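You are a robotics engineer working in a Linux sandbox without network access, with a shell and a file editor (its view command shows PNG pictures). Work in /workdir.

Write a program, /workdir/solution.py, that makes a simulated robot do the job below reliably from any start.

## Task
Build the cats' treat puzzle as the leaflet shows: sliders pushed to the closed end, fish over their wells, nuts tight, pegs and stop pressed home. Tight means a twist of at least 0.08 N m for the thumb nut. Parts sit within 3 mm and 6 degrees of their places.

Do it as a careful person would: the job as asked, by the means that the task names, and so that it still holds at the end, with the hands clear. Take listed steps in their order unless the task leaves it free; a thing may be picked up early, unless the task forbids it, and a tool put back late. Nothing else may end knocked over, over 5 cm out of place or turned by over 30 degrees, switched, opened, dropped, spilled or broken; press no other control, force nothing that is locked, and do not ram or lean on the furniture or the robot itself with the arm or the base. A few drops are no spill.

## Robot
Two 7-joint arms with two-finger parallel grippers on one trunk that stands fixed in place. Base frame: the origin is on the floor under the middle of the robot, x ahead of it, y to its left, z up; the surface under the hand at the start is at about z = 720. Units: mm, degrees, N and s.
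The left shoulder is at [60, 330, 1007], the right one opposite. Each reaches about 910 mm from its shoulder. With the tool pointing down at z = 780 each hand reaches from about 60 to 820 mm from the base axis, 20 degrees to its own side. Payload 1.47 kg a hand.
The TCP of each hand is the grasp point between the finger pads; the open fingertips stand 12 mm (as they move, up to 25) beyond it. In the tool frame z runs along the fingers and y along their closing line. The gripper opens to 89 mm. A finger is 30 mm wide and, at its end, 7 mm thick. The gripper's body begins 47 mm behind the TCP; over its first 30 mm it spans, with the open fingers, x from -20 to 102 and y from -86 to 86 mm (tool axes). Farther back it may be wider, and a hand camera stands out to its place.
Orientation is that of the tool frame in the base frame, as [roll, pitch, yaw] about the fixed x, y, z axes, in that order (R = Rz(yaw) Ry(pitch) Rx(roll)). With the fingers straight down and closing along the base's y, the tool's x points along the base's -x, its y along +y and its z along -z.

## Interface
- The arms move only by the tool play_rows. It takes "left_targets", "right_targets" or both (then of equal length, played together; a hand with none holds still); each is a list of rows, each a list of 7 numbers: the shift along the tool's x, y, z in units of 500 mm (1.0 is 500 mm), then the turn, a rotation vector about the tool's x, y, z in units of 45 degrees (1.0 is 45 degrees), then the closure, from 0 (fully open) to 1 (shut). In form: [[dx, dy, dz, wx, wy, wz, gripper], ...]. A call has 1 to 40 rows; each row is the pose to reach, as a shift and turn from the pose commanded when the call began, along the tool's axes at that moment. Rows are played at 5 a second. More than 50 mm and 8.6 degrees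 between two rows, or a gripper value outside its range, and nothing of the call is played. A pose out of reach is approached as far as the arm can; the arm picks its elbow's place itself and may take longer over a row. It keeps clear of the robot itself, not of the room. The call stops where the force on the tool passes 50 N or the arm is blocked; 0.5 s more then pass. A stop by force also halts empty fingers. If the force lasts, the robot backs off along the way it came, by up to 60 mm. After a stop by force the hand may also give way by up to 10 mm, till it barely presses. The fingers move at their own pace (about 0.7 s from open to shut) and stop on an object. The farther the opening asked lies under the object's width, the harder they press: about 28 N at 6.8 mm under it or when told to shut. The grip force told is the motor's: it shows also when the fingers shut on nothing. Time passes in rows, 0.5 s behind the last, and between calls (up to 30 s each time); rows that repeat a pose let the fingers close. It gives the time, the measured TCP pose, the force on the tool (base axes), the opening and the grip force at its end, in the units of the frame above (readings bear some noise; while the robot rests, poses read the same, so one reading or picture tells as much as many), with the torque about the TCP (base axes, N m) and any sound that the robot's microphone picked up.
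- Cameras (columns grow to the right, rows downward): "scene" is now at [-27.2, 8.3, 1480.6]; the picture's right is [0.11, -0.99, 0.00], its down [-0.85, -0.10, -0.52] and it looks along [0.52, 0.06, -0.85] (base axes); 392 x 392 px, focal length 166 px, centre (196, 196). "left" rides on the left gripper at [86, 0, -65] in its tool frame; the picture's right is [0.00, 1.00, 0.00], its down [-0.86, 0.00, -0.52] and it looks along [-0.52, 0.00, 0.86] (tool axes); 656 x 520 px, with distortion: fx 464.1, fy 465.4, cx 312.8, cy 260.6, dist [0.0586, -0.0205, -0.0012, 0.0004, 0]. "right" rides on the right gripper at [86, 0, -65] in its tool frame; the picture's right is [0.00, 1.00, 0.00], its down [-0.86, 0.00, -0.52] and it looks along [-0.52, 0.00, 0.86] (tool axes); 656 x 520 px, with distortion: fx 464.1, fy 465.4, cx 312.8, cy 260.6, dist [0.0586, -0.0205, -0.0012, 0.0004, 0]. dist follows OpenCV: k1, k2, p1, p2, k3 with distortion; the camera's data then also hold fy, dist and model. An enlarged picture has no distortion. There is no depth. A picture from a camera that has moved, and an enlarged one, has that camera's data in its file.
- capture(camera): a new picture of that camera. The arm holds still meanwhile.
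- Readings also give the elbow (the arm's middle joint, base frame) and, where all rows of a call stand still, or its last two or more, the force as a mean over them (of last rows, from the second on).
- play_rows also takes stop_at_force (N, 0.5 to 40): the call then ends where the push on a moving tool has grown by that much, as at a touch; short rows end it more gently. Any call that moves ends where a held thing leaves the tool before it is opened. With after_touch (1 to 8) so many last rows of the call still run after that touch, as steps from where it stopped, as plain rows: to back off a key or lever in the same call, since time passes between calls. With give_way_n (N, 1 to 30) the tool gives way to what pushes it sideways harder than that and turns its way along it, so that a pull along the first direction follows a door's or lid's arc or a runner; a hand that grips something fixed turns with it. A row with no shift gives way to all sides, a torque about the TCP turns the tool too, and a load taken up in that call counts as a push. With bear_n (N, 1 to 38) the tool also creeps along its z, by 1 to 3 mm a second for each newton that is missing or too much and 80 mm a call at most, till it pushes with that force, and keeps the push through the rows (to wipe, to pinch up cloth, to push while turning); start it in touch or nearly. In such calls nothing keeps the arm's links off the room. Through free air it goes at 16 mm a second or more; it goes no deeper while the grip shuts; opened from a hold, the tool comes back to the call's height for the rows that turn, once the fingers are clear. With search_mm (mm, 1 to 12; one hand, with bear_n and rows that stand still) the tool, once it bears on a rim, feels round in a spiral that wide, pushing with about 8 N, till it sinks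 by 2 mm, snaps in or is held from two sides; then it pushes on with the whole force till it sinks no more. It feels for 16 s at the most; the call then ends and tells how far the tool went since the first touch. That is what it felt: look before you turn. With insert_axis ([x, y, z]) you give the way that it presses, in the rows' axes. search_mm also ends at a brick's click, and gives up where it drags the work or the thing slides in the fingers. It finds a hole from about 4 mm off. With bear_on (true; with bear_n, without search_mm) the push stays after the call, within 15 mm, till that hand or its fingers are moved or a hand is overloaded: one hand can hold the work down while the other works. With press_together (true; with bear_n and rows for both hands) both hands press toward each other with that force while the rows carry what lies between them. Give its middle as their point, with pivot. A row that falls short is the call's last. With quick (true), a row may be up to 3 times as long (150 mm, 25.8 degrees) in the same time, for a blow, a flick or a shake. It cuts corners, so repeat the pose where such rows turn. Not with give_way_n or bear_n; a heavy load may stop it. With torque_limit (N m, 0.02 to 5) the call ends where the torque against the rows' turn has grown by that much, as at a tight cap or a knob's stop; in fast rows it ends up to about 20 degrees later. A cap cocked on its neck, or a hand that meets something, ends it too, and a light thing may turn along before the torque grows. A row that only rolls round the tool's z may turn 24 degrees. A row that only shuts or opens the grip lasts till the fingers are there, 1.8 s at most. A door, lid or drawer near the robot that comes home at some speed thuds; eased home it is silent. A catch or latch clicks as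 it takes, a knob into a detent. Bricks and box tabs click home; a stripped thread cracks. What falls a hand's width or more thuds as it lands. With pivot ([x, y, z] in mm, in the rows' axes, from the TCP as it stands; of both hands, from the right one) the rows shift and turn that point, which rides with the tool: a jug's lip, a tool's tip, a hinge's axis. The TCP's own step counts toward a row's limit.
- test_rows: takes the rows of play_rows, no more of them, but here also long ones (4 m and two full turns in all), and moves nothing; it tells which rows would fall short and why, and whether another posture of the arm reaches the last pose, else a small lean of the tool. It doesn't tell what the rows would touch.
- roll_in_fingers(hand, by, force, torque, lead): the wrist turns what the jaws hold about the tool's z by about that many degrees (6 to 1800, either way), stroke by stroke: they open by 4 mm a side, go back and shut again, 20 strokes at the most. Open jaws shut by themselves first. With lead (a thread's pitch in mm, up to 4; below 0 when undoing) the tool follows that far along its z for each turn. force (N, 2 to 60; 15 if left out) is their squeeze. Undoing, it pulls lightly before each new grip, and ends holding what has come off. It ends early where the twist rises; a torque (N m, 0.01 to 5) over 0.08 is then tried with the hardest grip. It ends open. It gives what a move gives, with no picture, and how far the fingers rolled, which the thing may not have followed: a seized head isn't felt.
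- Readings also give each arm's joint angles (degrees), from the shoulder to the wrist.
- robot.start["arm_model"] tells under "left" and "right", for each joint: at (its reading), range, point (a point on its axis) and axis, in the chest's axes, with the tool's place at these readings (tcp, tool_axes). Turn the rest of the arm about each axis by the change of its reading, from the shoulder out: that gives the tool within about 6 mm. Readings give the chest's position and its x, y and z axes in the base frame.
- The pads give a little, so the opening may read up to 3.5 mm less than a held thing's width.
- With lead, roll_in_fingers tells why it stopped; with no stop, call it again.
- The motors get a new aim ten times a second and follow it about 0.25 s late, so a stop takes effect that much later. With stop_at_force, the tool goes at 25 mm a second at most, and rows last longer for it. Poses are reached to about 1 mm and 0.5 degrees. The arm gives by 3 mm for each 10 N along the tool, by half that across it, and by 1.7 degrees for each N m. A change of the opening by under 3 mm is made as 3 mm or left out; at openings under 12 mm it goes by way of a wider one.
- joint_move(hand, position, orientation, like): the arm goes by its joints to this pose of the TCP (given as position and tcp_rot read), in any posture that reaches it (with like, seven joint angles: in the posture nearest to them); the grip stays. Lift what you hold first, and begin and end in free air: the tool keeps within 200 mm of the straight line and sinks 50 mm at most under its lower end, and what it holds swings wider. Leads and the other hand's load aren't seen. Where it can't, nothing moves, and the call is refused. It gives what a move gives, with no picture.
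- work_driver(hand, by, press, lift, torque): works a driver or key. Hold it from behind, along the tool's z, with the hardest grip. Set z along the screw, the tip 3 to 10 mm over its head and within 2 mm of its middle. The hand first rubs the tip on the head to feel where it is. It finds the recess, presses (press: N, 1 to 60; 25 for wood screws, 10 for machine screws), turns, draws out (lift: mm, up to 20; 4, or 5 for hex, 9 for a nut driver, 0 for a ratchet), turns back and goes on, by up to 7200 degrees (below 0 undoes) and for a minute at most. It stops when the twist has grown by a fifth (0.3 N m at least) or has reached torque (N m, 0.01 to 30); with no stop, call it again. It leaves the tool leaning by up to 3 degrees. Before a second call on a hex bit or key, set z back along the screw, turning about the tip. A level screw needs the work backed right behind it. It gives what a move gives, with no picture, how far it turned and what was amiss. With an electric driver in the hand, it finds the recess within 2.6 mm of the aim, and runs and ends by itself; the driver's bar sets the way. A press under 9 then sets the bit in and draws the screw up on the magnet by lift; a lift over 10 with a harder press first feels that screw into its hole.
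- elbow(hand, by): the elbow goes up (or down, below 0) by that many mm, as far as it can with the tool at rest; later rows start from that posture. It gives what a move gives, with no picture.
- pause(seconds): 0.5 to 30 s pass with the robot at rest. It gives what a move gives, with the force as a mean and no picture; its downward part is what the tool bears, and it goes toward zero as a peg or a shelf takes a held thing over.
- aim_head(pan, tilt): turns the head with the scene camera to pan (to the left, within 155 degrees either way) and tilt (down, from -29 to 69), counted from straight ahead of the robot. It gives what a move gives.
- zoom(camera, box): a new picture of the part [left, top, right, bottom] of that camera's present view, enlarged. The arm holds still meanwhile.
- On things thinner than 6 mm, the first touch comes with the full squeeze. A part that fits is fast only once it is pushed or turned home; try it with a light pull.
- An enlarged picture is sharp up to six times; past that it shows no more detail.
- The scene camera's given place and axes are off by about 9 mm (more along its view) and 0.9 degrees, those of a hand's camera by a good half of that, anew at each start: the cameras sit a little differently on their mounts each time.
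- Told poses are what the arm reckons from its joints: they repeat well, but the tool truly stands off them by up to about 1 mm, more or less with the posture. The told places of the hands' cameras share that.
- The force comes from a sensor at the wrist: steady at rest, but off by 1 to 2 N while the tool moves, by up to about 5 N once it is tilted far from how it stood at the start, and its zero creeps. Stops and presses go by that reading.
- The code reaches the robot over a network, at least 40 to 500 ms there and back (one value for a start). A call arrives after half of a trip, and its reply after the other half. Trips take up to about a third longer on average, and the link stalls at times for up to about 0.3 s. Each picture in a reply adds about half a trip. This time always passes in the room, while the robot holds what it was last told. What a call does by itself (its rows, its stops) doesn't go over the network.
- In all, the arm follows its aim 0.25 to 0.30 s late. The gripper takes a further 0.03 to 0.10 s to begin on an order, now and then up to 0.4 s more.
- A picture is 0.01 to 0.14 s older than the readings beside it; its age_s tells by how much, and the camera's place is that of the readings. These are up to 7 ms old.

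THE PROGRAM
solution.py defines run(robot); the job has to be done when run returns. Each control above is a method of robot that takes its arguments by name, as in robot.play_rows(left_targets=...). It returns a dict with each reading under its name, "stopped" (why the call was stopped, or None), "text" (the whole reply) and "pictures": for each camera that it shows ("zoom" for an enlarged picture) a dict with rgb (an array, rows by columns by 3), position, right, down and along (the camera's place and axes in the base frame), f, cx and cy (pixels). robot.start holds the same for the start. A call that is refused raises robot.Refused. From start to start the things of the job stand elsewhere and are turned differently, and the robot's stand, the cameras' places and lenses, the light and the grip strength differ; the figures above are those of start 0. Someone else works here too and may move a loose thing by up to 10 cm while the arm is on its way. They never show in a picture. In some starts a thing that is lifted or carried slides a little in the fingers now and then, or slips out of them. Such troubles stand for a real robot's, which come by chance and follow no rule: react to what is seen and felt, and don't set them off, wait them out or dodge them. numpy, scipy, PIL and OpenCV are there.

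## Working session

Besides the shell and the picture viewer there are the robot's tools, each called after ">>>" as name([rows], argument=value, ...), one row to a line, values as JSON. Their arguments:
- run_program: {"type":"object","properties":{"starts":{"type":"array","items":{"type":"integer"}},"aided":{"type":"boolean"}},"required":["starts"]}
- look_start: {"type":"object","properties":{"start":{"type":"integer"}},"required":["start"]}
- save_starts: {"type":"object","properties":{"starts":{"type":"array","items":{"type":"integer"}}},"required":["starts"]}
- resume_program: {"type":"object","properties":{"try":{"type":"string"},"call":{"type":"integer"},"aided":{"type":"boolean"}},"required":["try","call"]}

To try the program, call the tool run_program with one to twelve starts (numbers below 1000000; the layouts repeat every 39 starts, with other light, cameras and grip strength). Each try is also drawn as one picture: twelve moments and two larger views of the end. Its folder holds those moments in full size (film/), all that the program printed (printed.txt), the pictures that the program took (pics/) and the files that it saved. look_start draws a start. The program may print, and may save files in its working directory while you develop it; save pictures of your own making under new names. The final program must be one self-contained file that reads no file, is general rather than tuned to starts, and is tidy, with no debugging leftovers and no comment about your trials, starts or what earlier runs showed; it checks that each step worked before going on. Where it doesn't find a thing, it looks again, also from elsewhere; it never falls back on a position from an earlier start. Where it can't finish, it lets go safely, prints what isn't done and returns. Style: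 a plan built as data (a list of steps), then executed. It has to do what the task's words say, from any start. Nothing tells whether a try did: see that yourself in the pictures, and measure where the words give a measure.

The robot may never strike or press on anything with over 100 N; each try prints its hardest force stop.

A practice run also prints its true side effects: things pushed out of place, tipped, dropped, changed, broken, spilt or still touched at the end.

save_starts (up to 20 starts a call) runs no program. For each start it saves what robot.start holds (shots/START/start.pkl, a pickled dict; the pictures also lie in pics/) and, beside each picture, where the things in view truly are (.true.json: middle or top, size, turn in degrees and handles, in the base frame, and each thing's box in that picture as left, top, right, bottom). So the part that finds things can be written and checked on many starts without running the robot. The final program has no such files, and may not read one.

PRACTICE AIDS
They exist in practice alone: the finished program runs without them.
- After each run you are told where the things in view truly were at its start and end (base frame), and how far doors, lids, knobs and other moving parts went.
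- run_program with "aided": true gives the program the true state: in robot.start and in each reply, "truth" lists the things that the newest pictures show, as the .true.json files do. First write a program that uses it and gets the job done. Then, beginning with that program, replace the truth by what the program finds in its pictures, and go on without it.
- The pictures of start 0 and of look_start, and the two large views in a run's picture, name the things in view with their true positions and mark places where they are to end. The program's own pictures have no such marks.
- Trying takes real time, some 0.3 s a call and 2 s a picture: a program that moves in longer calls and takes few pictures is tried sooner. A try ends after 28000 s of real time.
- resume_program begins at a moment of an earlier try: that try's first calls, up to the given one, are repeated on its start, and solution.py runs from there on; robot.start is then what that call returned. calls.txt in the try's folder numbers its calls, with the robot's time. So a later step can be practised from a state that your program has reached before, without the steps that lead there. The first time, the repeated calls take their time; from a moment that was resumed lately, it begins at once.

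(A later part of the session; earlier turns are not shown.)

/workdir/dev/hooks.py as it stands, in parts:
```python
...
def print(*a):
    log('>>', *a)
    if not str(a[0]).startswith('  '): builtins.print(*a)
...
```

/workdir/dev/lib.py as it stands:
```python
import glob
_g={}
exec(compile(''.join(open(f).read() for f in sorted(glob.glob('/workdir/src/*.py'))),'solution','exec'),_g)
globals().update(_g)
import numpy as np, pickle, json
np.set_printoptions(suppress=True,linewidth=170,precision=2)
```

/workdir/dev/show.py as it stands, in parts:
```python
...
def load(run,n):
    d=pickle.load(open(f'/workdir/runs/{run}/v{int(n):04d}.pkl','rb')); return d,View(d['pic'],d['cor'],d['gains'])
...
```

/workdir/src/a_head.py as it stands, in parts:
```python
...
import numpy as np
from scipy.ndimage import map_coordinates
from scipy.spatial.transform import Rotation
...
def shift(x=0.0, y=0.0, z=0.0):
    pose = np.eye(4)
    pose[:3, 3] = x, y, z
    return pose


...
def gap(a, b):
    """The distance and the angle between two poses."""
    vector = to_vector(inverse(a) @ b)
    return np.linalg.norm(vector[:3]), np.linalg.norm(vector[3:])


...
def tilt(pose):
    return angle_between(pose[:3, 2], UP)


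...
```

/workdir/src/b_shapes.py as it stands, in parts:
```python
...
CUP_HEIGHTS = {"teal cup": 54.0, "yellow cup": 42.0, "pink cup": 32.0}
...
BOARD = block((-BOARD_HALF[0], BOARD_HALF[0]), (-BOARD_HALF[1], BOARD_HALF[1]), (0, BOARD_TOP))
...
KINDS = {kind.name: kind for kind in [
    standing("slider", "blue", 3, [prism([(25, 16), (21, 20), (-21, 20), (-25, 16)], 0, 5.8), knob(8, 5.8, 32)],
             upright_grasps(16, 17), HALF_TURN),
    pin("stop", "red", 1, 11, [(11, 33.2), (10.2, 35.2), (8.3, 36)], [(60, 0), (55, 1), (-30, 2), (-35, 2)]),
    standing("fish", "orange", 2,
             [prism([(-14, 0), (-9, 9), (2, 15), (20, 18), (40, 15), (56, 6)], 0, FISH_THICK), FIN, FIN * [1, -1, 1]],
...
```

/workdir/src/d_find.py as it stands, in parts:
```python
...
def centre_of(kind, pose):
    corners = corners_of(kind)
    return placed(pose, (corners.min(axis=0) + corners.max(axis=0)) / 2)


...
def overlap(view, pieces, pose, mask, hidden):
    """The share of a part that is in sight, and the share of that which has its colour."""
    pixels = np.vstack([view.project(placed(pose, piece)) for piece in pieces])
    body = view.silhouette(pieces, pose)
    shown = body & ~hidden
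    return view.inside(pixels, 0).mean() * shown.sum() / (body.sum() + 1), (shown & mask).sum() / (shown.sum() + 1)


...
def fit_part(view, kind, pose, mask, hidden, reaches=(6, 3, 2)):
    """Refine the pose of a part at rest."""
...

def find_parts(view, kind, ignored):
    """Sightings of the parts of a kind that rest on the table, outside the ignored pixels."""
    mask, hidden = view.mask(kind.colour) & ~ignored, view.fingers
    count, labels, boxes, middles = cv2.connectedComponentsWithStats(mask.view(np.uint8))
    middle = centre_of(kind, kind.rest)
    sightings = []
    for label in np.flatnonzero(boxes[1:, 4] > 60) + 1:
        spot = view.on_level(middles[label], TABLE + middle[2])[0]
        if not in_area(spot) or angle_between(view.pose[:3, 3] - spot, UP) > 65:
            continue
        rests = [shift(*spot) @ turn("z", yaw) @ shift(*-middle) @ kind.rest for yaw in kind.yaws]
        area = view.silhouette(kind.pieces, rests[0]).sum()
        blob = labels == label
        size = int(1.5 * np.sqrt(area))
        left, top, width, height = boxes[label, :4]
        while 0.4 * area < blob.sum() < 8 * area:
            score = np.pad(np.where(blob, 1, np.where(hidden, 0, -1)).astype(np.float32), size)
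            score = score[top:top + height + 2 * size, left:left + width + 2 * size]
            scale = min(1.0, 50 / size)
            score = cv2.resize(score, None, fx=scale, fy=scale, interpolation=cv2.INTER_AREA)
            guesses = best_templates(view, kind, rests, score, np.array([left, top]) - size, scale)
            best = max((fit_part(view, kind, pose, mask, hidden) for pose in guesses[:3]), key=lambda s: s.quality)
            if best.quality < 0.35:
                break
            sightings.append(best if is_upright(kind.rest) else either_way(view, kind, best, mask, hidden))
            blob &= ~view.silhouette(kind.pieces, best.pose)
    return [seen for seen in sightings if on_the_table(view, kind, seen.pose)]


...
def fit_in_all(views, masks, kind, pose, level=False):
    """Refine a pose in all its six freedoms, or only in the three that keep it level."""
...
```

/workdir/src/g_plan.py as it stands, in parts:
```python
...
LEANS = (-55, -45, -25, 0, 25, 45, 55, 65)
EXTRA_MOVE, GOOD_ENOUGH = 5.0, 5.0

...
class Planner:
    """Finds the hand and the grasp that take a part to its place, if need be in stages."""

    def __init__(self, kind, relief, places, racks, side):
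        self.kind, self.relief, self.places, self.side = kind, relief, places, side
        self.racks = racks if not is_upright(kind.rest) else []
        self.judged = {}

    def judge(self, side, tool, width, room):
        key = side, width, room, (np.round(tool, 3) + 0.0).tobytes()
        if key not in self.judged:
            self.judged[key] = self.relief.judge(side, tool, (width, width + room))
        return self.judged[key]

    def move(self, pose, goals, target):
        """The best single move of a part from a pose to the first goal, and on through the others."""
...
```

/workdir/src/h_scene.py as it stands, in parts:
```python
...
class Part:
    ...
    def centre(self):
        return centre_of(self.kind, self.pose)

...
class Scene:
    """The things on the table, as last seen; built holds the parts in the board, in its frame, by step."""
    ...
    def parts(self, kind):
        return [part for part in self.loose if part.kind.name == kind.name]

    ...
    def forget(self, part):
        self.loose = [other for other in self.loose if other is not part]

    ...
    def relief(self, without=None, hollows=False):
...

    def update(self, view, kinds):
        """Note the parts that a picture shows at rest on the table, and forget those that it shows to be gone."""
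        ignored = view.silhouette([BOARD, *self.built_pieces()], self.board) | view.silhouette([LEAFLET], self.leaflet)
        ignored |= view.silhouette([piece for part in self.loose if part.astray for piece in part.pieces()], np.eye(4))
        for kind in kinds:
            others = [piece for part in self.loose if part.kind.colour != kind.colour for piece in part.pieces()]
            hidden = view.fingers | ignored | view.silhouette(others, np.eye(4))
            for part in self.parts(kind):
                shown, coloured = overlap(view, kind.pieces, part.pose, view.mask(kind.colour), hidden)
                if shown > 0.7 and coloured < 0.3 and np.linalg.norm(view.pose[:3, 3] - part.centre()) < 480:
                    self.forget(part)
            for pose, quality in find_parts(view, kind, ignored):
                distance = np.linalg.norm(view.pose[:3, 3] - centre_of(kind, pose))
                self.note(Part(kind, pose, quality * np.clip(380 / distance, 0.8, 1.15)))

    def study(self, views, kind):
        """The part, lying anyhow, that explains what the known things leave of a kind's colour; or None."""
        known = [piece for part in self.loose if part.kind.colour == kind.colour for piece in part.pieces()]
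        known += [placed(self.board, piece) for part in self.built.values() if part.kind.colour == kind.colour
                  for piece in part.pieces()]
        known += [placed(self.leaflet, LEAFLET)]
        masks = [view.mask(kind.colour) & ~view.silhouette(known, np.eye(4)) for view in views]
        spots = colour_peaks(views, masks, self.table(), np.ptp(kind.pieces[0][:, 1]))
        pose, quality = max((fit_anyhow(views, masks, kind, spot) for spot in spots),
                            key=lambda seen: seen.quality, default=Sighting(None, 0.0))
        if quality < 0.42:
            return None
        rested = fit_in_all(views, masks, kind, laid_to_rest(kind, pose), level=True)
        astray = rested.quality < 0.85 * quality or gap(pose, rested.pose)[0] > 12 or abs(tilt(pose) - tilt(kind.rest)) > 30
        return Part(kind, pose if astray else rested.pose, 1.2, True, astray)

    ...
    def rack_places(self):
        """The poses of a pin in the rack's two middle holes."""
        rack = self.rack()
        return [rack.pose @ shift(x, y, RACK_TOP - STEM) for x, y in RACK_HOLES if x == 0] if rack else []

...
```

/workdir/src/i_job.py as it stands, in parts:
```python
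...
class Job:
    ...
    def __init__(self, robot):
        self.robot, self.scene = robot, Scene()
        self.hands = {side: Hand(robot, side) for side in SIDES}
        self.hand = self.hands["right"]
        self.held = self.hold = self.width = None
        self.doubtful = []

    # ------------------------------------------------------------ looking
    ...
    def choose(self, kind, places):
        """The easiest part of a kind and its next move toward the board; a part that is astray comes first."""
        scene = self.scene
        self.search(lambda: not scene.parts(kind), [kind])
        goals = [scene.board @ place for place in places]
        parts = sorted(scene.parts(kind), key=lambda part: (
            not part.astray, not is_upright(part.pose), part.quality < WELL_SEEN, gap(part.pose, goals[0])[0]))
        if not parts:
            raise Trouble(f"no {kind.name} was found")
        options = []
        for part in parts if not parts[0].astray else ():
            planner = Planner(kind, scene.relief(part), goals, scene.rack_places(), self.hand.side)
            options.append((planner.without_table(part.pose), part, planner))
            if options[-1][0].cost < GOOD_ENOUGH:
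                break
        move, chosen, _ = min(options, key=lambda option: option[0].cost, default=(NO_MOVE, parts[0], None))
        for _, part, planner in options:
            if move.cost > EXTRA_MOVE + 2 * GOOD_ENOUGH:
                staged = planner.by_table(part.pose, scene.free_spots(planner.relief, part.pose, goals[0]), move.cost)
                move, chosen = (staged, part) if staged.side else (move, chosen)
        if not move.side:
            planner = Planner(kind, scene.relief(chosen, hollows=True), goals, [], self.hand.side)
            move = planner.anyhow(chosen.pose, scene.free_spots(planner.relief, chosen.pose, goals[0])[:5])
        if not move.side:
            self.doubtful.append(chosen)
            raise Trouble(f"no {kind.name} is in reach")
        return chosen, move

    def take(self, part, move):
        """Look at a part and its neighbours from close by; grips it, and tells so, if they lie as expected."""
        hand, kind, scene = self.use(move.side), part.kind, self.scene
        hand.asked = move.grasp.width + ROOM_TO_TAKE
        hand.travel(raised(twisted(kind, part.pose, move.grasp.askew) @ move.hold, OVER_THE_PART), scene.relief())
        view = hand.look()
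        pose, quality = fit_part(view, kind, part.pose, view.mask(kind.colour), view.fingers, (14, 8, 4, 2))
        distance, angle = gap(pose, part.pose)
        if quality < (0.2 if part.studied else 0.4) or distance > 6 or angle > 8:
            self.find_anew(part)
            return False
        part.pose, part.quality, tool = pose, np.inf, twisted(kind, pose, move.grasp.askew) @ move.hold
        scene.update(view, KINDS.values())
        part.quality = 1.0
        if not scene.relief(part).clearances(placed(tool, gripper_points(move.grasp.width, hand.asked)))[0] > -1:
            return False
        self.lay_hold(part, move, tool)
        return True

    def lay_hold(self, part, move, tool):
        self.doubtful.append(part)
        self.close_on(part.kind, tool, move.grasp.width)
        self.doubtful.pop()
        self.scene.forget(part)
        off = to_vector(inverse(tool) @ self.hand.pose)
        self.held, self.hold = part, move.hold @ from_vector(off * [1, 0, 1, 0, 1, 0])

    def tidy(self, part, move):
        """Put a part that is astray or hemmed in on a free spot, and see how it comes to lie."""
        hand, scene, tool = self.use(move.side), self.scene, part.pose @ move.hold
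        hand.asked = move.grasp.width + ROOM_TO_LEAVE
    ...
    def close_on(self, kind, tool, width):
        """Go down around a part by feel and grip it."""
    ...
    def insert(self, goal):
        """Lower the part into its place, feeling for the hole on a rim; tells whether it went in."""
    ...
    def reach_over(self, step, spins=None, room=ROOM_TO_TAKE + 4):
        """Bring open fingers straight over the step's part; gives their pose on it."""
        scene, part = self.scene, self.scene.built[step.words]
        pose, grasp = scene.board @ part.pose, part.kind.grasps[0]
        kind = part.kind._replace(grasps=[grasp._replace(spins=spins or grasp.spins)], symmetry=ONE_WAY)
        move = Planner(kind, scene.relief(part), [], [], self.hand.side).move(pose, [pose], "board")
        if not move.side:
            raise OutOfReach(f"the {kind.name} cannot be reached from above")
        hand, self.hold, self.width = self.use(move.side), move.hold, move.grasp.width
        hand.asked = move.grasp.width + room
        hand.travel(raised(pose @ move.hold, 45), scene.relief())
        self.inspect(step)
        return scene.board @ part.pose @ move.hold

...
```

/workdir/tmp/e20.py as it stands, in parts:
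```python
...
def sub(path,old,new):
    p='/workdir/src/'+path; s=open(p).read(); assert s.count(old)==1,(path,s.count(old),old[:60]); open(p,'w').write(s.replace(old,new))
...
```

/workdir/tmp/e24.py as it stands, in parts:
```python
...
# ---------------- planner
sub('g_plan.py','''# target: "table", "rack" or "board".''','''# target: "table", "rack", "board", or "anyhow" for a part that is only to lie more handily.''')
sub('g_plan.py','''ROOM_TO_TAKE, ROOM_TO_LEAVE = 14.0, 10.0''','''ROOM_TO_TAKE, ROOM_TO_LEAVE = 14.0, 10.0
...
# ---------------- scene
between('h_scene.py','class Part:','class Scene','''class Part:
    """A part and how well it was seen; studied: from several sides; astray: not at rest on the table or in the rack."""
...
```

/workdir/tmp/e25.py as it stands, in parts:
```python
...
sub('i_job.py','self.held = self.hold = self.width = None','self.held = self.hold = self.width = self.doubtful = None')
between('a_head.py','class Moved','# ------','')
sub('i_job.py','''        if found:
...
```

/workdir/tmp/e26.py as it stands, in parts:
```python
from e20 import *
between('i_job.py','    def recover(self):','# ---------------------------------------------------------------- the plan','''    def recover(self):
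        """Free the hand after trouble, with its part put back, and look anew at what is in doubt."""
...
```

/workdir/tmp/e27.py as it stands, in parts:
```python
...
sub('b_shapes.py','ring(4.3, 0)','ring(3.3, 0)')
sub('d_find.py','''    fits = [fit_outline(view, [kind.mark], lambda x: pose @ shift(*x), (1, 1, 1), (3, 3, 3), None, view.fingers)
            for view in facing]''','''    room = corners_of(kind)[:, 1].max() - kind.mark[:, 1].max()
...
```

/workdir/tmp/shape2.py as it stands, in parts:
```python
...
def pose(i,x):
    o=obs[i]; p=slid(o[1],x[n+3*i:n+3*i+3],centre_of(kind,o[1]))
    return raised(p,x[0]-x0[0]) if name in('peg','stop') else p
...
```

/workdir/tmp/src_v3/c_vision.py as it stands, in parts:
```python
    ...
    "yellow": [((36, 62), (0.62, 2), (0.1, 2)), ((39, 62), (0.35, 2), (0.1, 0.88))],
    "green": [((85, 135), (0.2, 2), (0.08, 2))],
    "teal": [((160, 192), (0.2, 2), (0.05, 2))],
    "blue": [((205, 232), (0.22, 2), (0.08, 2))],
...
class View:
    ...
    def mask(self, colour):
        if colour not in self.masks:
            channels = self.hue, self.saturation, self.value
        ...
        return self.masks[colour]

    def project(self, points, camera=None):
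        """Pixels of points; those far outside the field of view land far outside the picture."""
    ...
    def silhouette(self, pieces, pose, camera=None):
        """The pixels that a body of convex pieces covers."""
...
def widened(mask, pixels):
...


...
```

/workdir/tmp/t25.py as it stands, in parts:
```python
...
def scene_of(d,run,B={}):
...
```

View /workdir/tmp/a.png

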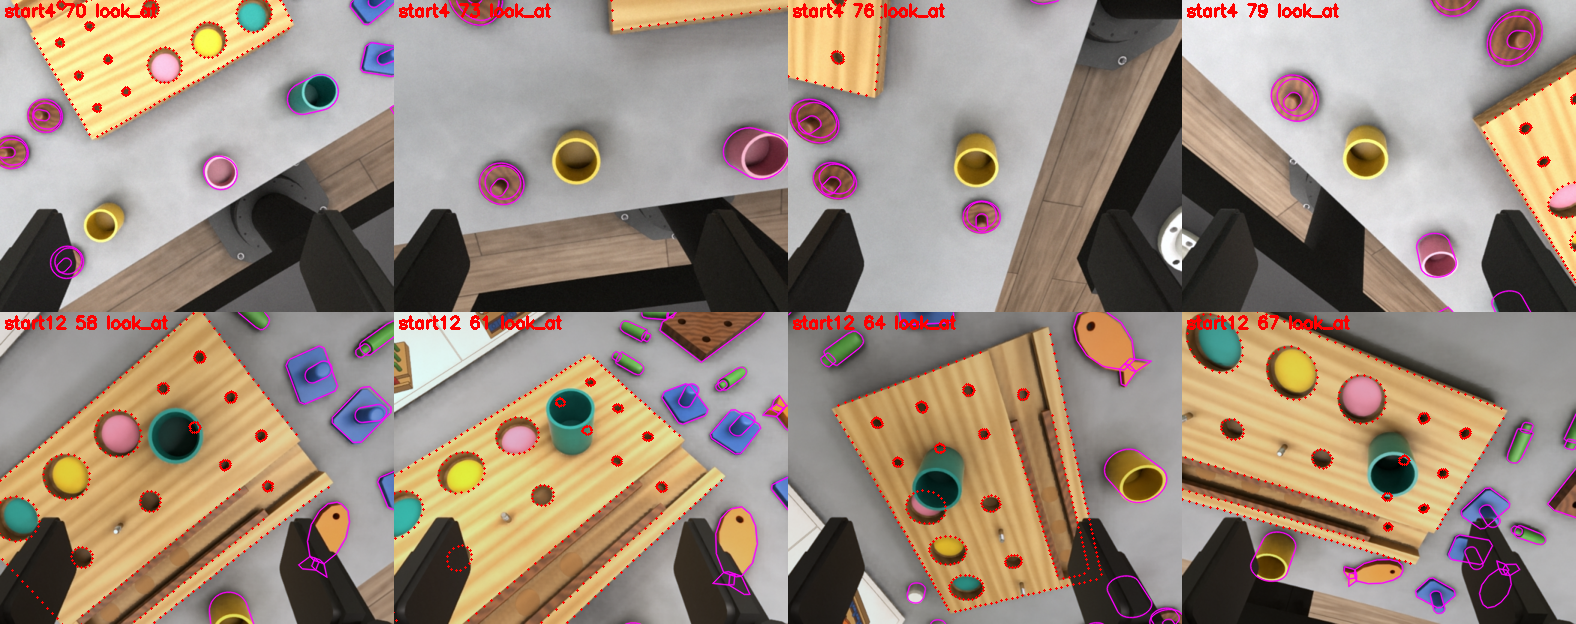

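```bash
cd /workdir && export OPENBLAS_NUM_THREADS=1; cat > tmp/t30.py <<'E'
import sys; sys.path.insert(0,'/workdir/dev')
from show import *
rows=[]
for run,ns,name,pos in [('015_start4',(70,73,76,79),'yellow cup',(361,285,720)),('015_start12',(58,61,64,67),'teal cup',(548,-66,749))]:
    kind=KINDS[name]; a=[];b=[]
    for n in ns:
        d,v=load(run,n); pose=shift(*pos); m=v.mask(kind.colour)
        s=fit_part(v,kind,pose,m,v.fingers); print(n,s.pose[:3,3],s.quality,overlap(v,kind.pieces,s.pose,m,v.fingers))
        c=v.project(centre_of(kind,pose)).astype(int)
        im=np.pad(v.rgb.clip(0,255).astype('u1'),((70,70),(70,70),(0,0)))[c[1]:c[1]+140,c[0]:c[0]+140]
        mm=np.pad(m,70)[c[1]:c[1]+140,c[0]:c[0]+140]
        a.append(im); b.append(np.where(mm[...,None],np.array([255,0,255],'u1'),im))
        body=v.silhouette(kind.pieces,s.pose)&~m
        if body.any(): print('   outside mask h',np.percentile(v.hue[body],[5,25,50,75,95]),'s',np.percentile(v.saturation[body],[5,25,50,75,95]),'v',np.percentile(v.value[body],[5,25,50,75,95]))
    rows+=[np.hstack(a+b)]
cv2.imwrite('tmp/a.png',cv2.resize(np.vstack(rows),None,fx=1.5,fy=1.5)[...,::-1])
E
python tmp/t30.py
```

```text
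70 [361.5  284.65 720.  ] 0.28630794467283666 (np.float64(0.999695400548279), np.float64(0.7014925373134329))
   outside mask h [36.2  37.94 55.28 59.48 60.68] s [0.23 0.41 0.48 0.53 0.61] v [0.45 0.63 0.93 0.98 0.99]
73 [361.48 284.56 720.  ] 0.2070345584418917 (np.float64(0.9998255408234473), np.float64(0.5683879972086532))
   outside mask h [34.95 36.69 37.75 49.9  51.21] s [0.32 0.5  0.55 0.59 0.9 ] v [0.16 0.45 0.54 0.96 0.99]
76 [361.87 285.76 720.  ] 0.4329564073489824 (np.float64(0.9998164464023495), np.float64(0.7946035242290749))
   outside mask h [36.4  48.49 51.94 55.17 58.52] s [0.3  0.45 0.52 0.58 0.61] v [0.41 0.88 0.96 0.99 0.99]
79 [361.53 284.52 720.  ] 0.2146001671372479 (np.float64(0.9998182148700236), np.float64(0.698600254499182))
   outside mask h [35.13 37.52 57.37 60.47 61.18] s [0.3  0.42 0.45 0.51 0.69] v [0.32 0.65 0.95 0.99 1.  ]
58 [547.8  -65.98 749.  ] 0.5668608193486752 (np.float64(0.9998521803399852), np.float64(0.7733924611973393))
   outside mask h [115.22 147.93 152.11 155.44 159.22] s [0.21 0.37 0.51 0.56 0.75] v [0.04 0.06 0.07 0.11 0.57]
61 [548.39 -66.63 749.  ] 0.21030007520748464 (np.float64(0.9998667199786752), np.float64(0.6733306677329068))
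   outside mask h [ 46.64 116.46 148.93 155.81 159.33] s [0.21 0.27 0.37 0.43 0.48] v [0.4  0.47 0.49 0.54 0.71]
64 [548.05 -65.71 749.  ] 0.18135763548673256 (np.float64(0.9998649196271782), np.float64(0.6215047953532352))
   outside mask h [ 48.84 121.31 146.33 154.48 158.66] s [0.22 0.29 0.36 0.43 0.48] v [0.3  0.35 0.39 0.42 0.53]
67 [547.45 -66.09 749.  ] 0.14827242522046474 (np.float64(0.9998671449448652), np.float64(0.5548027102431248))
   outside mask h [ 51.44 104.2  132.66 147.27 159.57] s [0.19 0.28 0.33 0.4  0.87] v [0.03 0.27 0.37 0.42 0.72]
```

View /workdir/tmp/a.png

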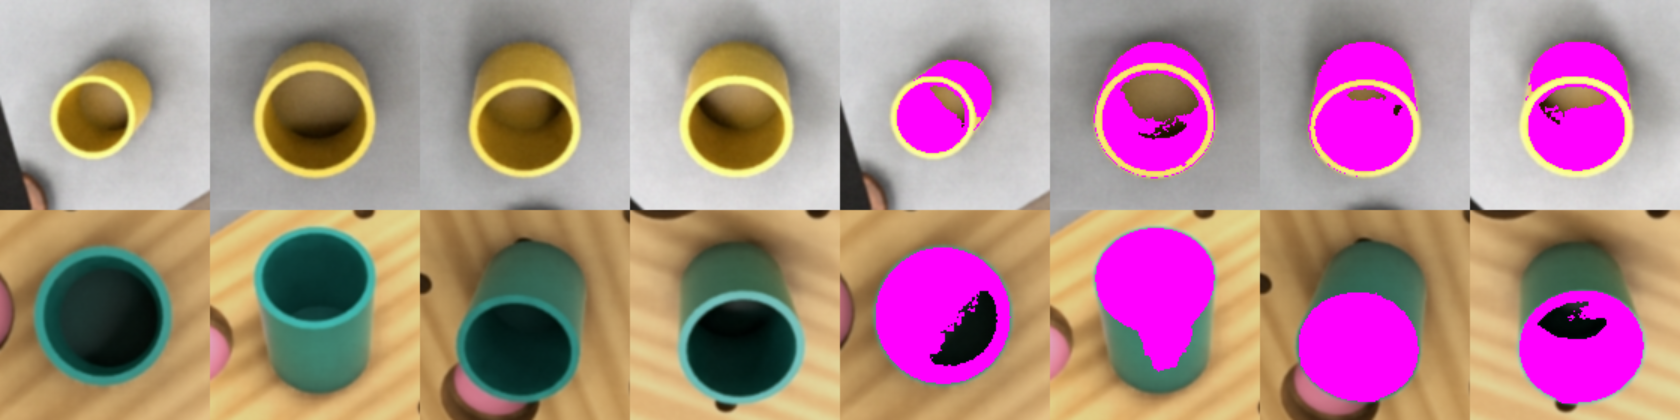

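```bash
cd /workdir && export OPENBLAS_NUM_THREADS=1; cat tmp/e20.py | head -20; ls runs; cp -r src tmp/src_v4; ls shots/4 shots/4/pics; python - <<'E'
import json
d=json.load(open('/workdir/shots/4/pics/000_scene.true.json')); print(type(d)); 
L=d if isinstance(d,list) else d.get('things',d); print(L[:3] if isinstance(L,list) else list(L.items())[:3])
E
```

```text
import sys; sys.path.insert(0,'/workdir/tmp')
def sub(path,old,new):
    p='/workdir/src/'+path; s=open(p).read(); assert s.count(old)==1,(path,s.count(old),old[:60]); open(p,'w').write(s.replace(old,new))
def between(path,a,b,new):
    p='/workdir/src/'+path; s=open(p).read(); assert s.count(a)==1,(path,s.count(a),a); i=s.index(a); j=s.index(b,i) if b else len(s); open(p,'w').write(s[:i]+new+s[j:])
002_start1
004_start0
005_start0
006_start0
007_start1
007_start10
007_start17
007_start2
007_start28
007_start8
008_start1
008_start10
008_start8
009_start1
009_start10
009_start8
010_start0
011_start0
012_start1
012_start10
012_start8
013_start1
013_start19
013_start36
014_start11
014_start22
014_start3
015_start12
015_start23
015_start4
shots/4:
pics
start.pkl

shots/4/pics:
000_left.json
000_left.png
000_left.true.json
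000_right.json
000_right.png
000_right.true.json
000_scene.json
000_scene.png
000_scene.true.json
<class 'dict'>
[{'name': 'puzzle board', 'centre': [572.0, 69.0, 744.0], 'size': [320.0, 220.0, 49.0], 'yaw': 87.0, 'tilt': 0, 'foot_top_z': [720.0, 769.0], 'box': [165, 177, 221, 212]}, {'name': 'blue slider', 'centre': [349.0, -179.0, 736.0], 'size': [50.0, 40.0, 32.0], 'yaw': -132.0, 'tilt': 0, 'foot_top_z': [720.0, 752.0], 'box': [229, 225, 240, 235]}, {'name': 'blue slider', 'centre': [424.0, -207.0, 736.0], 'size': [50.0, 40.0, 32.0], 'yaw': -82.0, 'tilt': 0, 'foot_top_z': [720.0, 752.0], 'box': [234, 215, 244, 222]}]
```

```bash
cd /workdir/tmp && export OPENBLAS_NUM_THREADS=1; cat > t31.py <<'E'
"survey offline on saved views: per kind, the worst best-quality, errors, misses, false finds"
import sys,glob,json; sys.path.insert(0,'/workdir/dev')
from show import *
names={'slider':'slider','stop':'stop','fish':'fish','nut':'nut','peg':'peg','teal cup':'teal','yellow cup':'yellow','pink cup':'pink','lid':'lid','rack':'rack'}
def truth(s):
    T={}
    for f in glob.glob(f'/workdir/shots/{s}/pics/*.true.json'):
        d=json.load(open(f)); L=d.get('things',d)
        for t in L:
            if 'centre' in t: T[t['name'],tuple(t['centre'])]=t
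    return list(T.values())
only=sys.argv[1].split(',') if sys.argv[1]!='all' else list(KINDS)
for run in sys.argv[2:]:
    s=int(run.split('start')[1]); fs=sorted(glob.glob(f'/workdir/runs/{run}/v*.pkl'))
    if len(fs)<11: continue
    L=[load(run,f[-8:-4]) for f in fs[:11]]
    d=L[10][0]; views=[v for _,v in L[:10]]
    for i in (0,1,2): views[i].pose=views[i].told@L[3][0]['cor']; views[i+5].pose=views[i+5].told@L[8][0]['cor']
    sc=Scene(); sc.board=d['board']; sc.leaflet=d['leaflet']
    for v in views: sc.update(v,[KINDS[k] for k in only])
    T=truth(s); out=[]
    for k in only:
        tt=[t for t in T if names[k] in t['name'] and ('rack' in t['name'])==(k=='rack') and ('lid' in t['name'])==(k=='lid')]
        P=sc.parts(KINDS[k]); e=[min([np.linalg.norm((p.centre()-t['centre'])[:2]) for t in tt],default=-1) for p in P]
        out.append(f"{k[:4]} {len(P)}/{KINDS[k].count} q{min([p.quality for p in P],default=0):.2f}"+(f" E{max(e):.0f}" if e and max(e)>3 else ''))
    print(run,' | '.join(out),flush=True)
E
R="007_start1 007_start10 007_start17 007_start2 007_start28 007_start8 011_start0 013_start19 013_start36 014_start11 014_start22 014_start3 015_start12 015_start23 015_start4"; time python t31.py "teal cup,yellow cup,pink cup" $R
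```

```text
013_start19 teal 1/1 q0.80 | yell 1/1 q0.85 | pink 1/1 q0.86
013_start36 teal 1/1 q0.80 | yell 1/1 q0.58 | pink 1/1 q0.80
014_start11 teal 1/1 q0.76 | yell 1/1 q0.80 | pink 1/1 q0.76
014_start22 teal 1/1 q0.86 E3 | yell 1/1 q0.58 | pink 1/1 q0.80
014_start3 teal 1/1 q0.89 | yell 1/1 q0.77 | pink 1/1 q0.78
015_start12 teal 1/1 q0.74 | yell 1/1 q0.45 | pink 1/1 q0.64
015_start23 teal 1/1 q0.80 | yell 1/1 q0.71 | pink 1/1 q0.81
015_start4 teal 1/1 q0.80 | yell 0/1 q0.00 | pink 1/1 q0.82
real	0m10.272s
user	0m8.261s
sys	0m2.605s
```

```bash
cd /workdir/tmp && export OPENBLAS_NUM_THREADS=1; cat > e31.py <<'E'
from e20 import *
sub('c_vision.py','"teal": [((160, 192), (0.2, 2), (0.05, 2))],','"teal": [((138, 192), (0.2, 2), (0.05, 2))],')
sub('a_head.py','from scipy.ndimage import map_coordinates','from scipy.ndimage import binary_fill_holes, map_coordinates')
sub('d_find.py','''def find_parts(view, kind, ignored):
    """Sightings of the parts of a kind that rest on the table, outside the ignored pixels."""
    mask, hidden = view.mask(kind.colour) & ~ignored, view.fingers
    count,''','''def find_parts(view, kind, mask):
    """Sightings of the parts of a kind that rest on the table and show in a mask."""
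    hidden = view.fingers
    count,''')
sub('h_scene.py','''    def update(self, view, kinds):''','''    def mask(self, view, kind):
        """Where a kind shows. A cup is dark inside, and the yellow one looks like wood where it is pale."""
        mask = view.mask(kind.colour)
        if kind.colour == "yellow":
            mask = mask | view.mask("pale yellow") & ~widened(view.silhouette([BOARD], self.board), 4)
        return binary_fill_holes(mask) if kind.name in CUP_HEIGHTS else mask

    def update(self, view, kinds):''')
sub('h_scene.py','''            hidden = view.fingers | ignored | view.silhouette(others, np.eye(4))
''','''            mask, hidden = self.mask(view, kind), view.fingers | ignored | view.silhouette(others, np.eye(4))
''')
sub('h_scene.py','part.pose, view.mask(kind.colour), hidden)','part.pose, mask, hidden)')
sub('h_scene.py','find_parts(view, kind, ignored)','find_parts(view, kind, mask & ~ignored)')
sub('h_scene.py','masks = [view.mask(kind.colour) & ~','masks = [self.mask(view, kind) & ~')
sub('i_job.py','fit_part(view, kind, part.pose, view.mask(kind.colour), view.fingers','fit_part(view, kind, part.pose, scene.mask(view, kind), view.fingers')
sub('c_vision.py','''    "green":''','''    "pale yellow": [((39, 66), (0.25, 2), (0.88, 2))],
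    "green":''')
E
python e31.py;  R="013_start19 013_start36 014_start11 014_start22 014_start3 015_start12 015_start23 015_start4"; time python t31.py all $R
cat > t32.py <<'E'
from t25 import *
for run,ns,name in [('015_start4',(70,73,76,79),'yellow cup'),('015_start12',(58,61,64,67),'teal cup'),('015_start12',(91,94,97,100),'teal cup')]:
    L=[load(run,n) for n in ns]; s=scene_of(L[0][0],run); s.loose=[p for p in s.loose if p.kind.name!=name]
    views=[v for d,v in L]; kind=KINDS[name]
    p=s.study(views,kind); print(run,name,p and (p.centre(),tilt(p.pose),p.astray), p and fit_in_all(views,[s.mask(v,kind) for v in views],kind,p.pose).quality)
E
python t32.py
```

```text
013_start19 slid 3/3 q0.78 | stop 1/1 q0.71 | fish 2/2 q0.57 | nut 2/2 q0.57 | peg 6/6 q0.75 E124 | teal 1/1 q0.85 | yell 1/1 q0.85 | pink 1/1 q0.86 | lid 3/3 q0.72 | rack 1/1 q0.78
013_start36 slid 3/3 q0.70 | stop 1/1 q0.83 | fish 2/2 q0.62 | nut 2/2 q0.63 | peg 6/6 q0.65 E206 | teal 1/1 q0.80 | yell 1/1 q0.89 | pink 1/1 q0.80 | lid 3/3 q0.78 | rack 1/1 q0.69
014_start11 slid 3/3 q0.65 | stop 1/1 q0.74 | fish 2/2 q0.50 | nut 3/2 q0.31 | peg 6/6 q0.49 E179 | teal 1/1 q0.76 | yell 1/1 q0.80 | pink 1/1 q0.76 | lid 3/3 q0.75 | rack 1/1 q0.69
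014_start22 slid 2/3 q0.69 | stop 1/1 q0.70 | fish 1/2 q0.38 | nut 2/2 q0.57 | peg 6/6 q0.68 E149 | teal 1/1 q0.86 E3 | yell 1/1 q0.77 | pink 1/1 q0.80 | lid 3/3 q0.72 E3 | rack 1/1 q0.78
014_start3 slid 3/3 q0.72 | stop 1/1 q0.68 | fish 2/2 q0.64 | nut 2/2 q0.57 | peg 6/6 q0.66 E149 | teal 1/1 q1.02 | yell 1/1 q0.81 | pink 1/1 q0.78 | lid 3/3 q0.74 | rack 1/1 q0.82
015_start12 slid 3/3 q0.54 | stop 1/1 q0.73 | fish 2/2 q0.58 | nut 3/2 q0.30 | peg 6/6 q0.69 E137 | teal 1/1 q0.74 | yell 1/1 q0.81 | pink 1/1 q0.64 | lid 3/3 q0.74 | rack 1/1 q0.76
015_start23 slid 3/3 q0.67 | stop 1/1 q0.73 | fish 2/2 q0.64 | nut 3/2 q0.34 | peg 6/6 q0.69 E107 | teal 1/1 q0.80 | yell 1/1 q0.85 | pink 1/1 q0.81 | lid 3/3 q0.72 | rack 1/1 q0.77
015_start4 slid 2/3 q0.58 | stop 1/1 q0.69 | fish 2/2 q0.57 | nut 2/2 q0.58 | peg 6/6 q0.72 E130 | teal 1/1 q0.86 | yell 1/1 q0.77 | pink 1/1 q0.82 | lid 3/3 q0.77 | rack 1/1 q0.79
015_start4 yellow cup (array([361.39, 285.56, 741.  ]), np.float64(0.0), np.False_) 0.9554810120438193
015_start12 teal cup (array([548.68, -66.54, 776.48]), np.float64(2.565871932514088), np.True_) 0.6143936726739718
015_start12 teal cup (array([548.23, -66.07, 776.75]), np.float64(1.3256677051296122), np.True_) 0.6027037899695339
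real	1m2.378s
user	1m2.013s
sys	0m1.624s
```

```bash
cd /workdir/tmp && export OPENBLAS_NUM_THREADS=1; cat > e32.py <<'E'
from e20 import *
sub('g_plan.py','''EXTRA_MOVE, GOOD_ENOUGH = 5.0, 5.0''','''EXTRA_MOVE, GOOD_ENOUGH, FAILED_BEFORE = 5.0, 5.0, 8.0''')
sub('g_plan.py','''    def __init__(self, kind, relief, places, racks, side):
        self.kind, self.relief, self.places, self.side = kind, relief, places, side
''','''    def __init__(self, kind, relief, side, places=(), racks=(), failed=()):
        """side: the hand at work; failed: poses of the tool in which a grip has failed."""
        self.kind, self.relief, self.side, self.places, self.failed = kind, relief, side, places, failed
''')
sub('g_plan.py','''            self.judged[key] = self.relief.judge(side, tool, (width, width + room))
''','''            joints, cost = self.relief.judge(side, tool, (width, width + room))
            repeats = sum(distance < 8 and angle < 12 for distance, angle in (gap(tool, old) for old in self.failed))
            self.judged[key] = joints, cost + FAILED_BEFORE * repeats
''')
sub('i_job.py','''        self.doubtful = []
''','''        self.doubtful, self.failed = [], []
''')
sub('i_job.py','Planner(kind, scene.relief(part), goals, scene.rack_places(), self.hand.side)','Planner(kind, scene.relief(part), self.hand.side, goals, scene.rack_places(), self.failed)')
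sub('i_job.py','Planner(kind, scene.relief(chosen, hollows=True), goals, [], self.hand.side)','Planner(kind, scene.relief(chosen, hollows=True), self.hand.side, failed=self.failed)')
sub('i_job.py','Planner(kind, scene.relief(part), [], [], self.hand.side)','Planner(kind, scene.relief(part), self.hand.side)')
sub('i_job.py','''        self.doubtful.append(part)
        self.close_on(part.kind, tool, move.grasp.width)
        self.doubtful.pop()
        self.scene.forget(part)
''','''        try:
            self.close_on(part.kind, tool, move.grasp.width)
        except Trouble:
            self.doubtful.append(part)
            self.failed.append(tool)
            raise
        self.scene.forget(part)
        self.failed.clear()
''')
E
python e32.py; cd ..; python dev/undef.py; python dev/build.py True; python -c "import solution"
```

```text
undefined {}
unused ['_PICS', 'w', '__getattr__']
2135 lines
```

>>> run_program(starts=[44,45,46])

```text
start 44: the program ran to its end; ended at 1602 s after 783 calls; force stops 0; side effects: none; picture: runs/016_start44/film.png
truly, at the start (base frame, mm): puzzle board middle [520.0, -50.0, 744.0], turned -90.0 degrees; blue slider middle [427.0, -341.0, 736.0], turned -175.0 degrees; blue slider middle [360.0, -230.0, 736.0], turned -91.0 degrees; blue slider middle [492.0, -259.0, 736.0], turned 168.0 degrees; teal cup middle [610.0, 183.0, 747.0], turned -18.0 degrees; cup lid middle [352.0, 316.0, 733.0], turned -164.0 degrees; yellow cup middle [440.0, 343.0, 741.0], turned 142.0 degrees; cup lid middle [431.0, 250.0, 733.0], turned -103.0 degrees; pink cup middle [334.0, 58.0, 736.0], turned -117.0 degrees; cup lid middle [520.0, 254.0, 733.0], turned -68.0 degrees; orange fish middle [394.0,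 -516.0, 725.0], turned 46.0 degrees; orange fish middle [349.0, -401.0, 725.0], turned -85.0 degrees; green peg middle [718.0, -213.0, 728.0], turned -149.0 degrees; green peg middle [712.0, -298.0, 728.0], turned 5.0 degrees; green peg middle [697.0, -412.0, 728.0], turned 94.0 degrees; green peg middle [694.0, -94.0, 728.0], turned 107.0 degrees
truly, at the end (base frame, mm): puzzle board middle [507.0, -51.0, 744.0], turned -87.0 degrees; blue slider middle [431.0, -35.0, 751.0], turned -87.0 degrees; blue slider middle [429.0, 15.0, 751.0], turned -87.0 degrees; blue slider middle [427.0, 65.0, 751.0], turned -87.0 degrees; teal cup middle [571.0, 72.0, 762.0], turned -30.0 degrees; cup lid middle [578.0, -69.0, 774.0], turned 139.0 degrees; yellow cup middle [574.0, 2.0, 756.0], turned 155.0 degrees; cup lid middle [575.0, 2.0, 784.0], turned -175.0 degrees; pink cup middle [578.0, -68.0, 751.0], turned -70.0 degrees; cup lid middle [572.0, 72.0, 796.0], turned -92.0 degrees; orange fish middle [497.0, 56.0, 754.0], turned -87.0 degrees; orange fish middle [501.0, -40.0, 754.0], turned -87.0 degrees; thumb nut middle [500.0, -12.0, 768.0], turned -92.0 degrees; thumb nut middle [495.0, 83.0, 768.0], turned -152.0 degrees; peg rack middle [580.0, -405.0, 727.0], turned -90.0 degrees
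peg 2 pressed home: the right hand did not arrive: stopped in row 15 (right hand): the held thing left the tool; the commanded pose is now the measured one
peg 3 pressed home: the right hand did not arrive: stopped in row 9 (right hand): the held thing left the tool; the commanded pose is now the measured one
peg 6 pressed home: the right hand did not arrive: stopped in row 6 (right hand): the held thing left the tool; the commanded pose is now the measured one
peg 6 pressed home: the right hand did not arrive: stopped in row 6 (right hand): the held thing left the tool; the commanded pose is now the measured one
The puzzle is built.
sim 1602 real 6588

start 45: the program ran to its end; ended at 334 s after 161 calls; force stops 0; side effects: none; picture: runs/016_start45/film.png
truly, at the start (base frame, mm): puzzle board middle [455.0, -12.0, 744.0], turned -85.0 degrees; blue slider middle [283.0, -91.0, 736.0], turned -111.0 degrees; blue slider middle [390.0, -226.0, 736.0], turned -94.0 degrees; blue slider middle [460.0, -243.0, 736.0], turned -152.0 degrees; teal cup middle [300.0, 201.0, 747.0], turned -17.0 degrees; cup lid middle [292.0, 338.0, 733.0], turned -37.0 degrees; yellow cup middle [284.0, 52.0, 741.0], turned 125.0 degrees; cup lid middle [403.0, 212.0, 733.0], turned -61.0 degrees; pink cup middle [401.0, 402.0, 736.0], turned -44.0 degrees; cup lid middle [508.0, 268.0, 733.0], turned -128.0 degrees; orange fish middle [310.0, -334.0, 725.0], turned -98.0 degrees; orange fish middle [443.0, -361.0, 725.0], turned -102.0 degrees; green peg middle [538.0, -255.0, 728.0], turned -178.0 degrees; green peg middle [698.0, -234.0, 728.0], turned -65.0 degrees; green peg middle [645.0, -255.0, 728.0], turned -116.0 degrees; green peg middle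 [619.0, -99.0, 728.0], turned 159.0 degrees
truly, at the end (base frame, mm): puzzle board middle [455.0, -11.0, 744.0], turned -86.0 degrees; blue slider middle [375.0, 53.0, 751.0], turned -86.0 degrees; blue slider middle [371.0, 103.0, 751.0], turned -86.0 degrees; blue slider middle [379.0, 3.0, 751.0], turned -86.0 degrees; teal cup middle [300.0, 201.0, 747.0], turned -17.0 degrees; cup lid middle [292.0, 338.0, 733.0], turned -37.0 degrees; yellow cup middle [284.0, 52.0, 741.0], turned 125.0 degrees; cup lid middle [403.0, 212.0, 733.0], turned -61.0 degrees; pink cup middle [401.0, 402.0, 736.0], turned -44.0 degrees; cup lid middle [508.0, 268.0, 733.0], turned -128.0 degrees; orange fish middle [310.0, -334.0, 725.0], turned -98.0 degrees; orange fish middle [443.0, -361.0, 725.0], turned -102.0 degrees; green peg middle [489.0, -468.0, 728.0], turned -15.0 degrees; peg rack middle [530.0, -355.0, 727.0], turned -90.0 degrees
stop pressed home: the right hand did not arrive: stopped in row 4 (right hand): the held thing left the tool; the commanded pose is now the measured one
stop pressed home: the right hand did not arrive: it fell short
stop pressed home: the right hand did not arrive: it fell short
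stop pressed home: the right hand did not arrive: it fell short
stop pressed home: the right hand did not arrive: it fell short
Not done: stop pressed home; fish 1 over its well; fish 2 over its well; nut 1 tight; nut 2 tight; peg 1 pressed home; peg 2 pressed home; peg 3 pressed home; peg 4 pressed home; peg 5 pressed home; peg 6 pressed home; teal cup in its recess; yellow cup in its recess; pink cup in its recess; lid on the teal cup; lid on the yellow cup; lid on the pink cup
sim 334 real 1079

start 46: the program ran to its end; ended at 1432 s after 700 calls; force stops 0; side effects: none; picture: runs/016_start46/film.png
truly, at the start (base frame, mm): puzzle board middle [549.0, -9.0, 744.0], turned -89.0 degrees; blue slider middle [470.0, -319.0, 736.0], turned -15.0 degrees; blue slider middle [460.0, -243.0, 736.0], turned -89.0 degrees; blue slider middle [540.0, -217.0, 736.0], turned -94.0 degrees; teal cup middle [691.0, 216.0, 747.0], turned -46.0 degrees; cup lid middle [384.0, 290.0, 733.0], turned -3.0 degrees; yellow cup middle [494.0, 424.0, 741.0], turned 126.0 degrees; cup lid middle [564.0, 221.0, 733.0], turned -67.0 degrees; pink cup middle [462.0, 203.0, 736.0], turned -77.0 degrees; cup lid middle [531.0, 345.0, 733.0], turned -68.0 degrees; orange fish middle [376.0, -101.0, 725.0], turned 135.0 degrees; orange fish middle [542.0, -367.0, 725.0], turned -83.0 degrees; green peg middle [739.0, -475.0, 728.0], turned -91.0 degrees; green peg middle [664.0, -222.0, 728.0], turned 137.0 degrees; green peg middle [599.0, -213.0, 728.0], turned 2.0 degrees; green peg middle [549.0, -282.0, 728.0], turned -86.0 degrees
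truly, at the end (base frame, mm): puzzle board middle [550.0, -8.0, 744.0], turned -89.0 degrees; blue slider middle [475.0, 10.0, 751.0], turned 91.0 degrees; blue slider middle [474.0, 60.0, 751.0], turned -90.0 degrees; blue slider middle [474.0, 110.0, 751.0], turned -89.0 degrees; teal cup middle [619.0, 112.0, 762.0], turned -46.0 degrees; cup lid middle [620.0, -29.0, 774.0], turned -47.0 degrees; yellow cup middle [619.0, 43.0, 756.0], turned 126.0 degrees; cup lid middle [619.0, 113.0, 796.0], turned -67.0 degrees; pink cup middle [620.0, -28.0, 751.0], turned -76.0 degrees; cup lid middle [620.0, 44.0, 784.0], turned -98.0 degrees; orange fish middle [543.0, 99.0, 754.0], turned -90.0 degrees; orange fish middle [544.0, 4.0, 754.0], turned -90.0 degrees; green peg middle [526.0, -141.0, 764.0], turned -64.0 degrees; green peg middle [626.0, -140.0, 764.0], turned -86.0 degrees; green peg middle [625.0, -93.0, 764.0], turned -166.0 degrees; green peg middle [525.0, -94.0, 764.0], turned -151.0 degrees
pink cup in its recess: the pink cup does not go in
The puzzle is built.
sim 1432 real 6150
```

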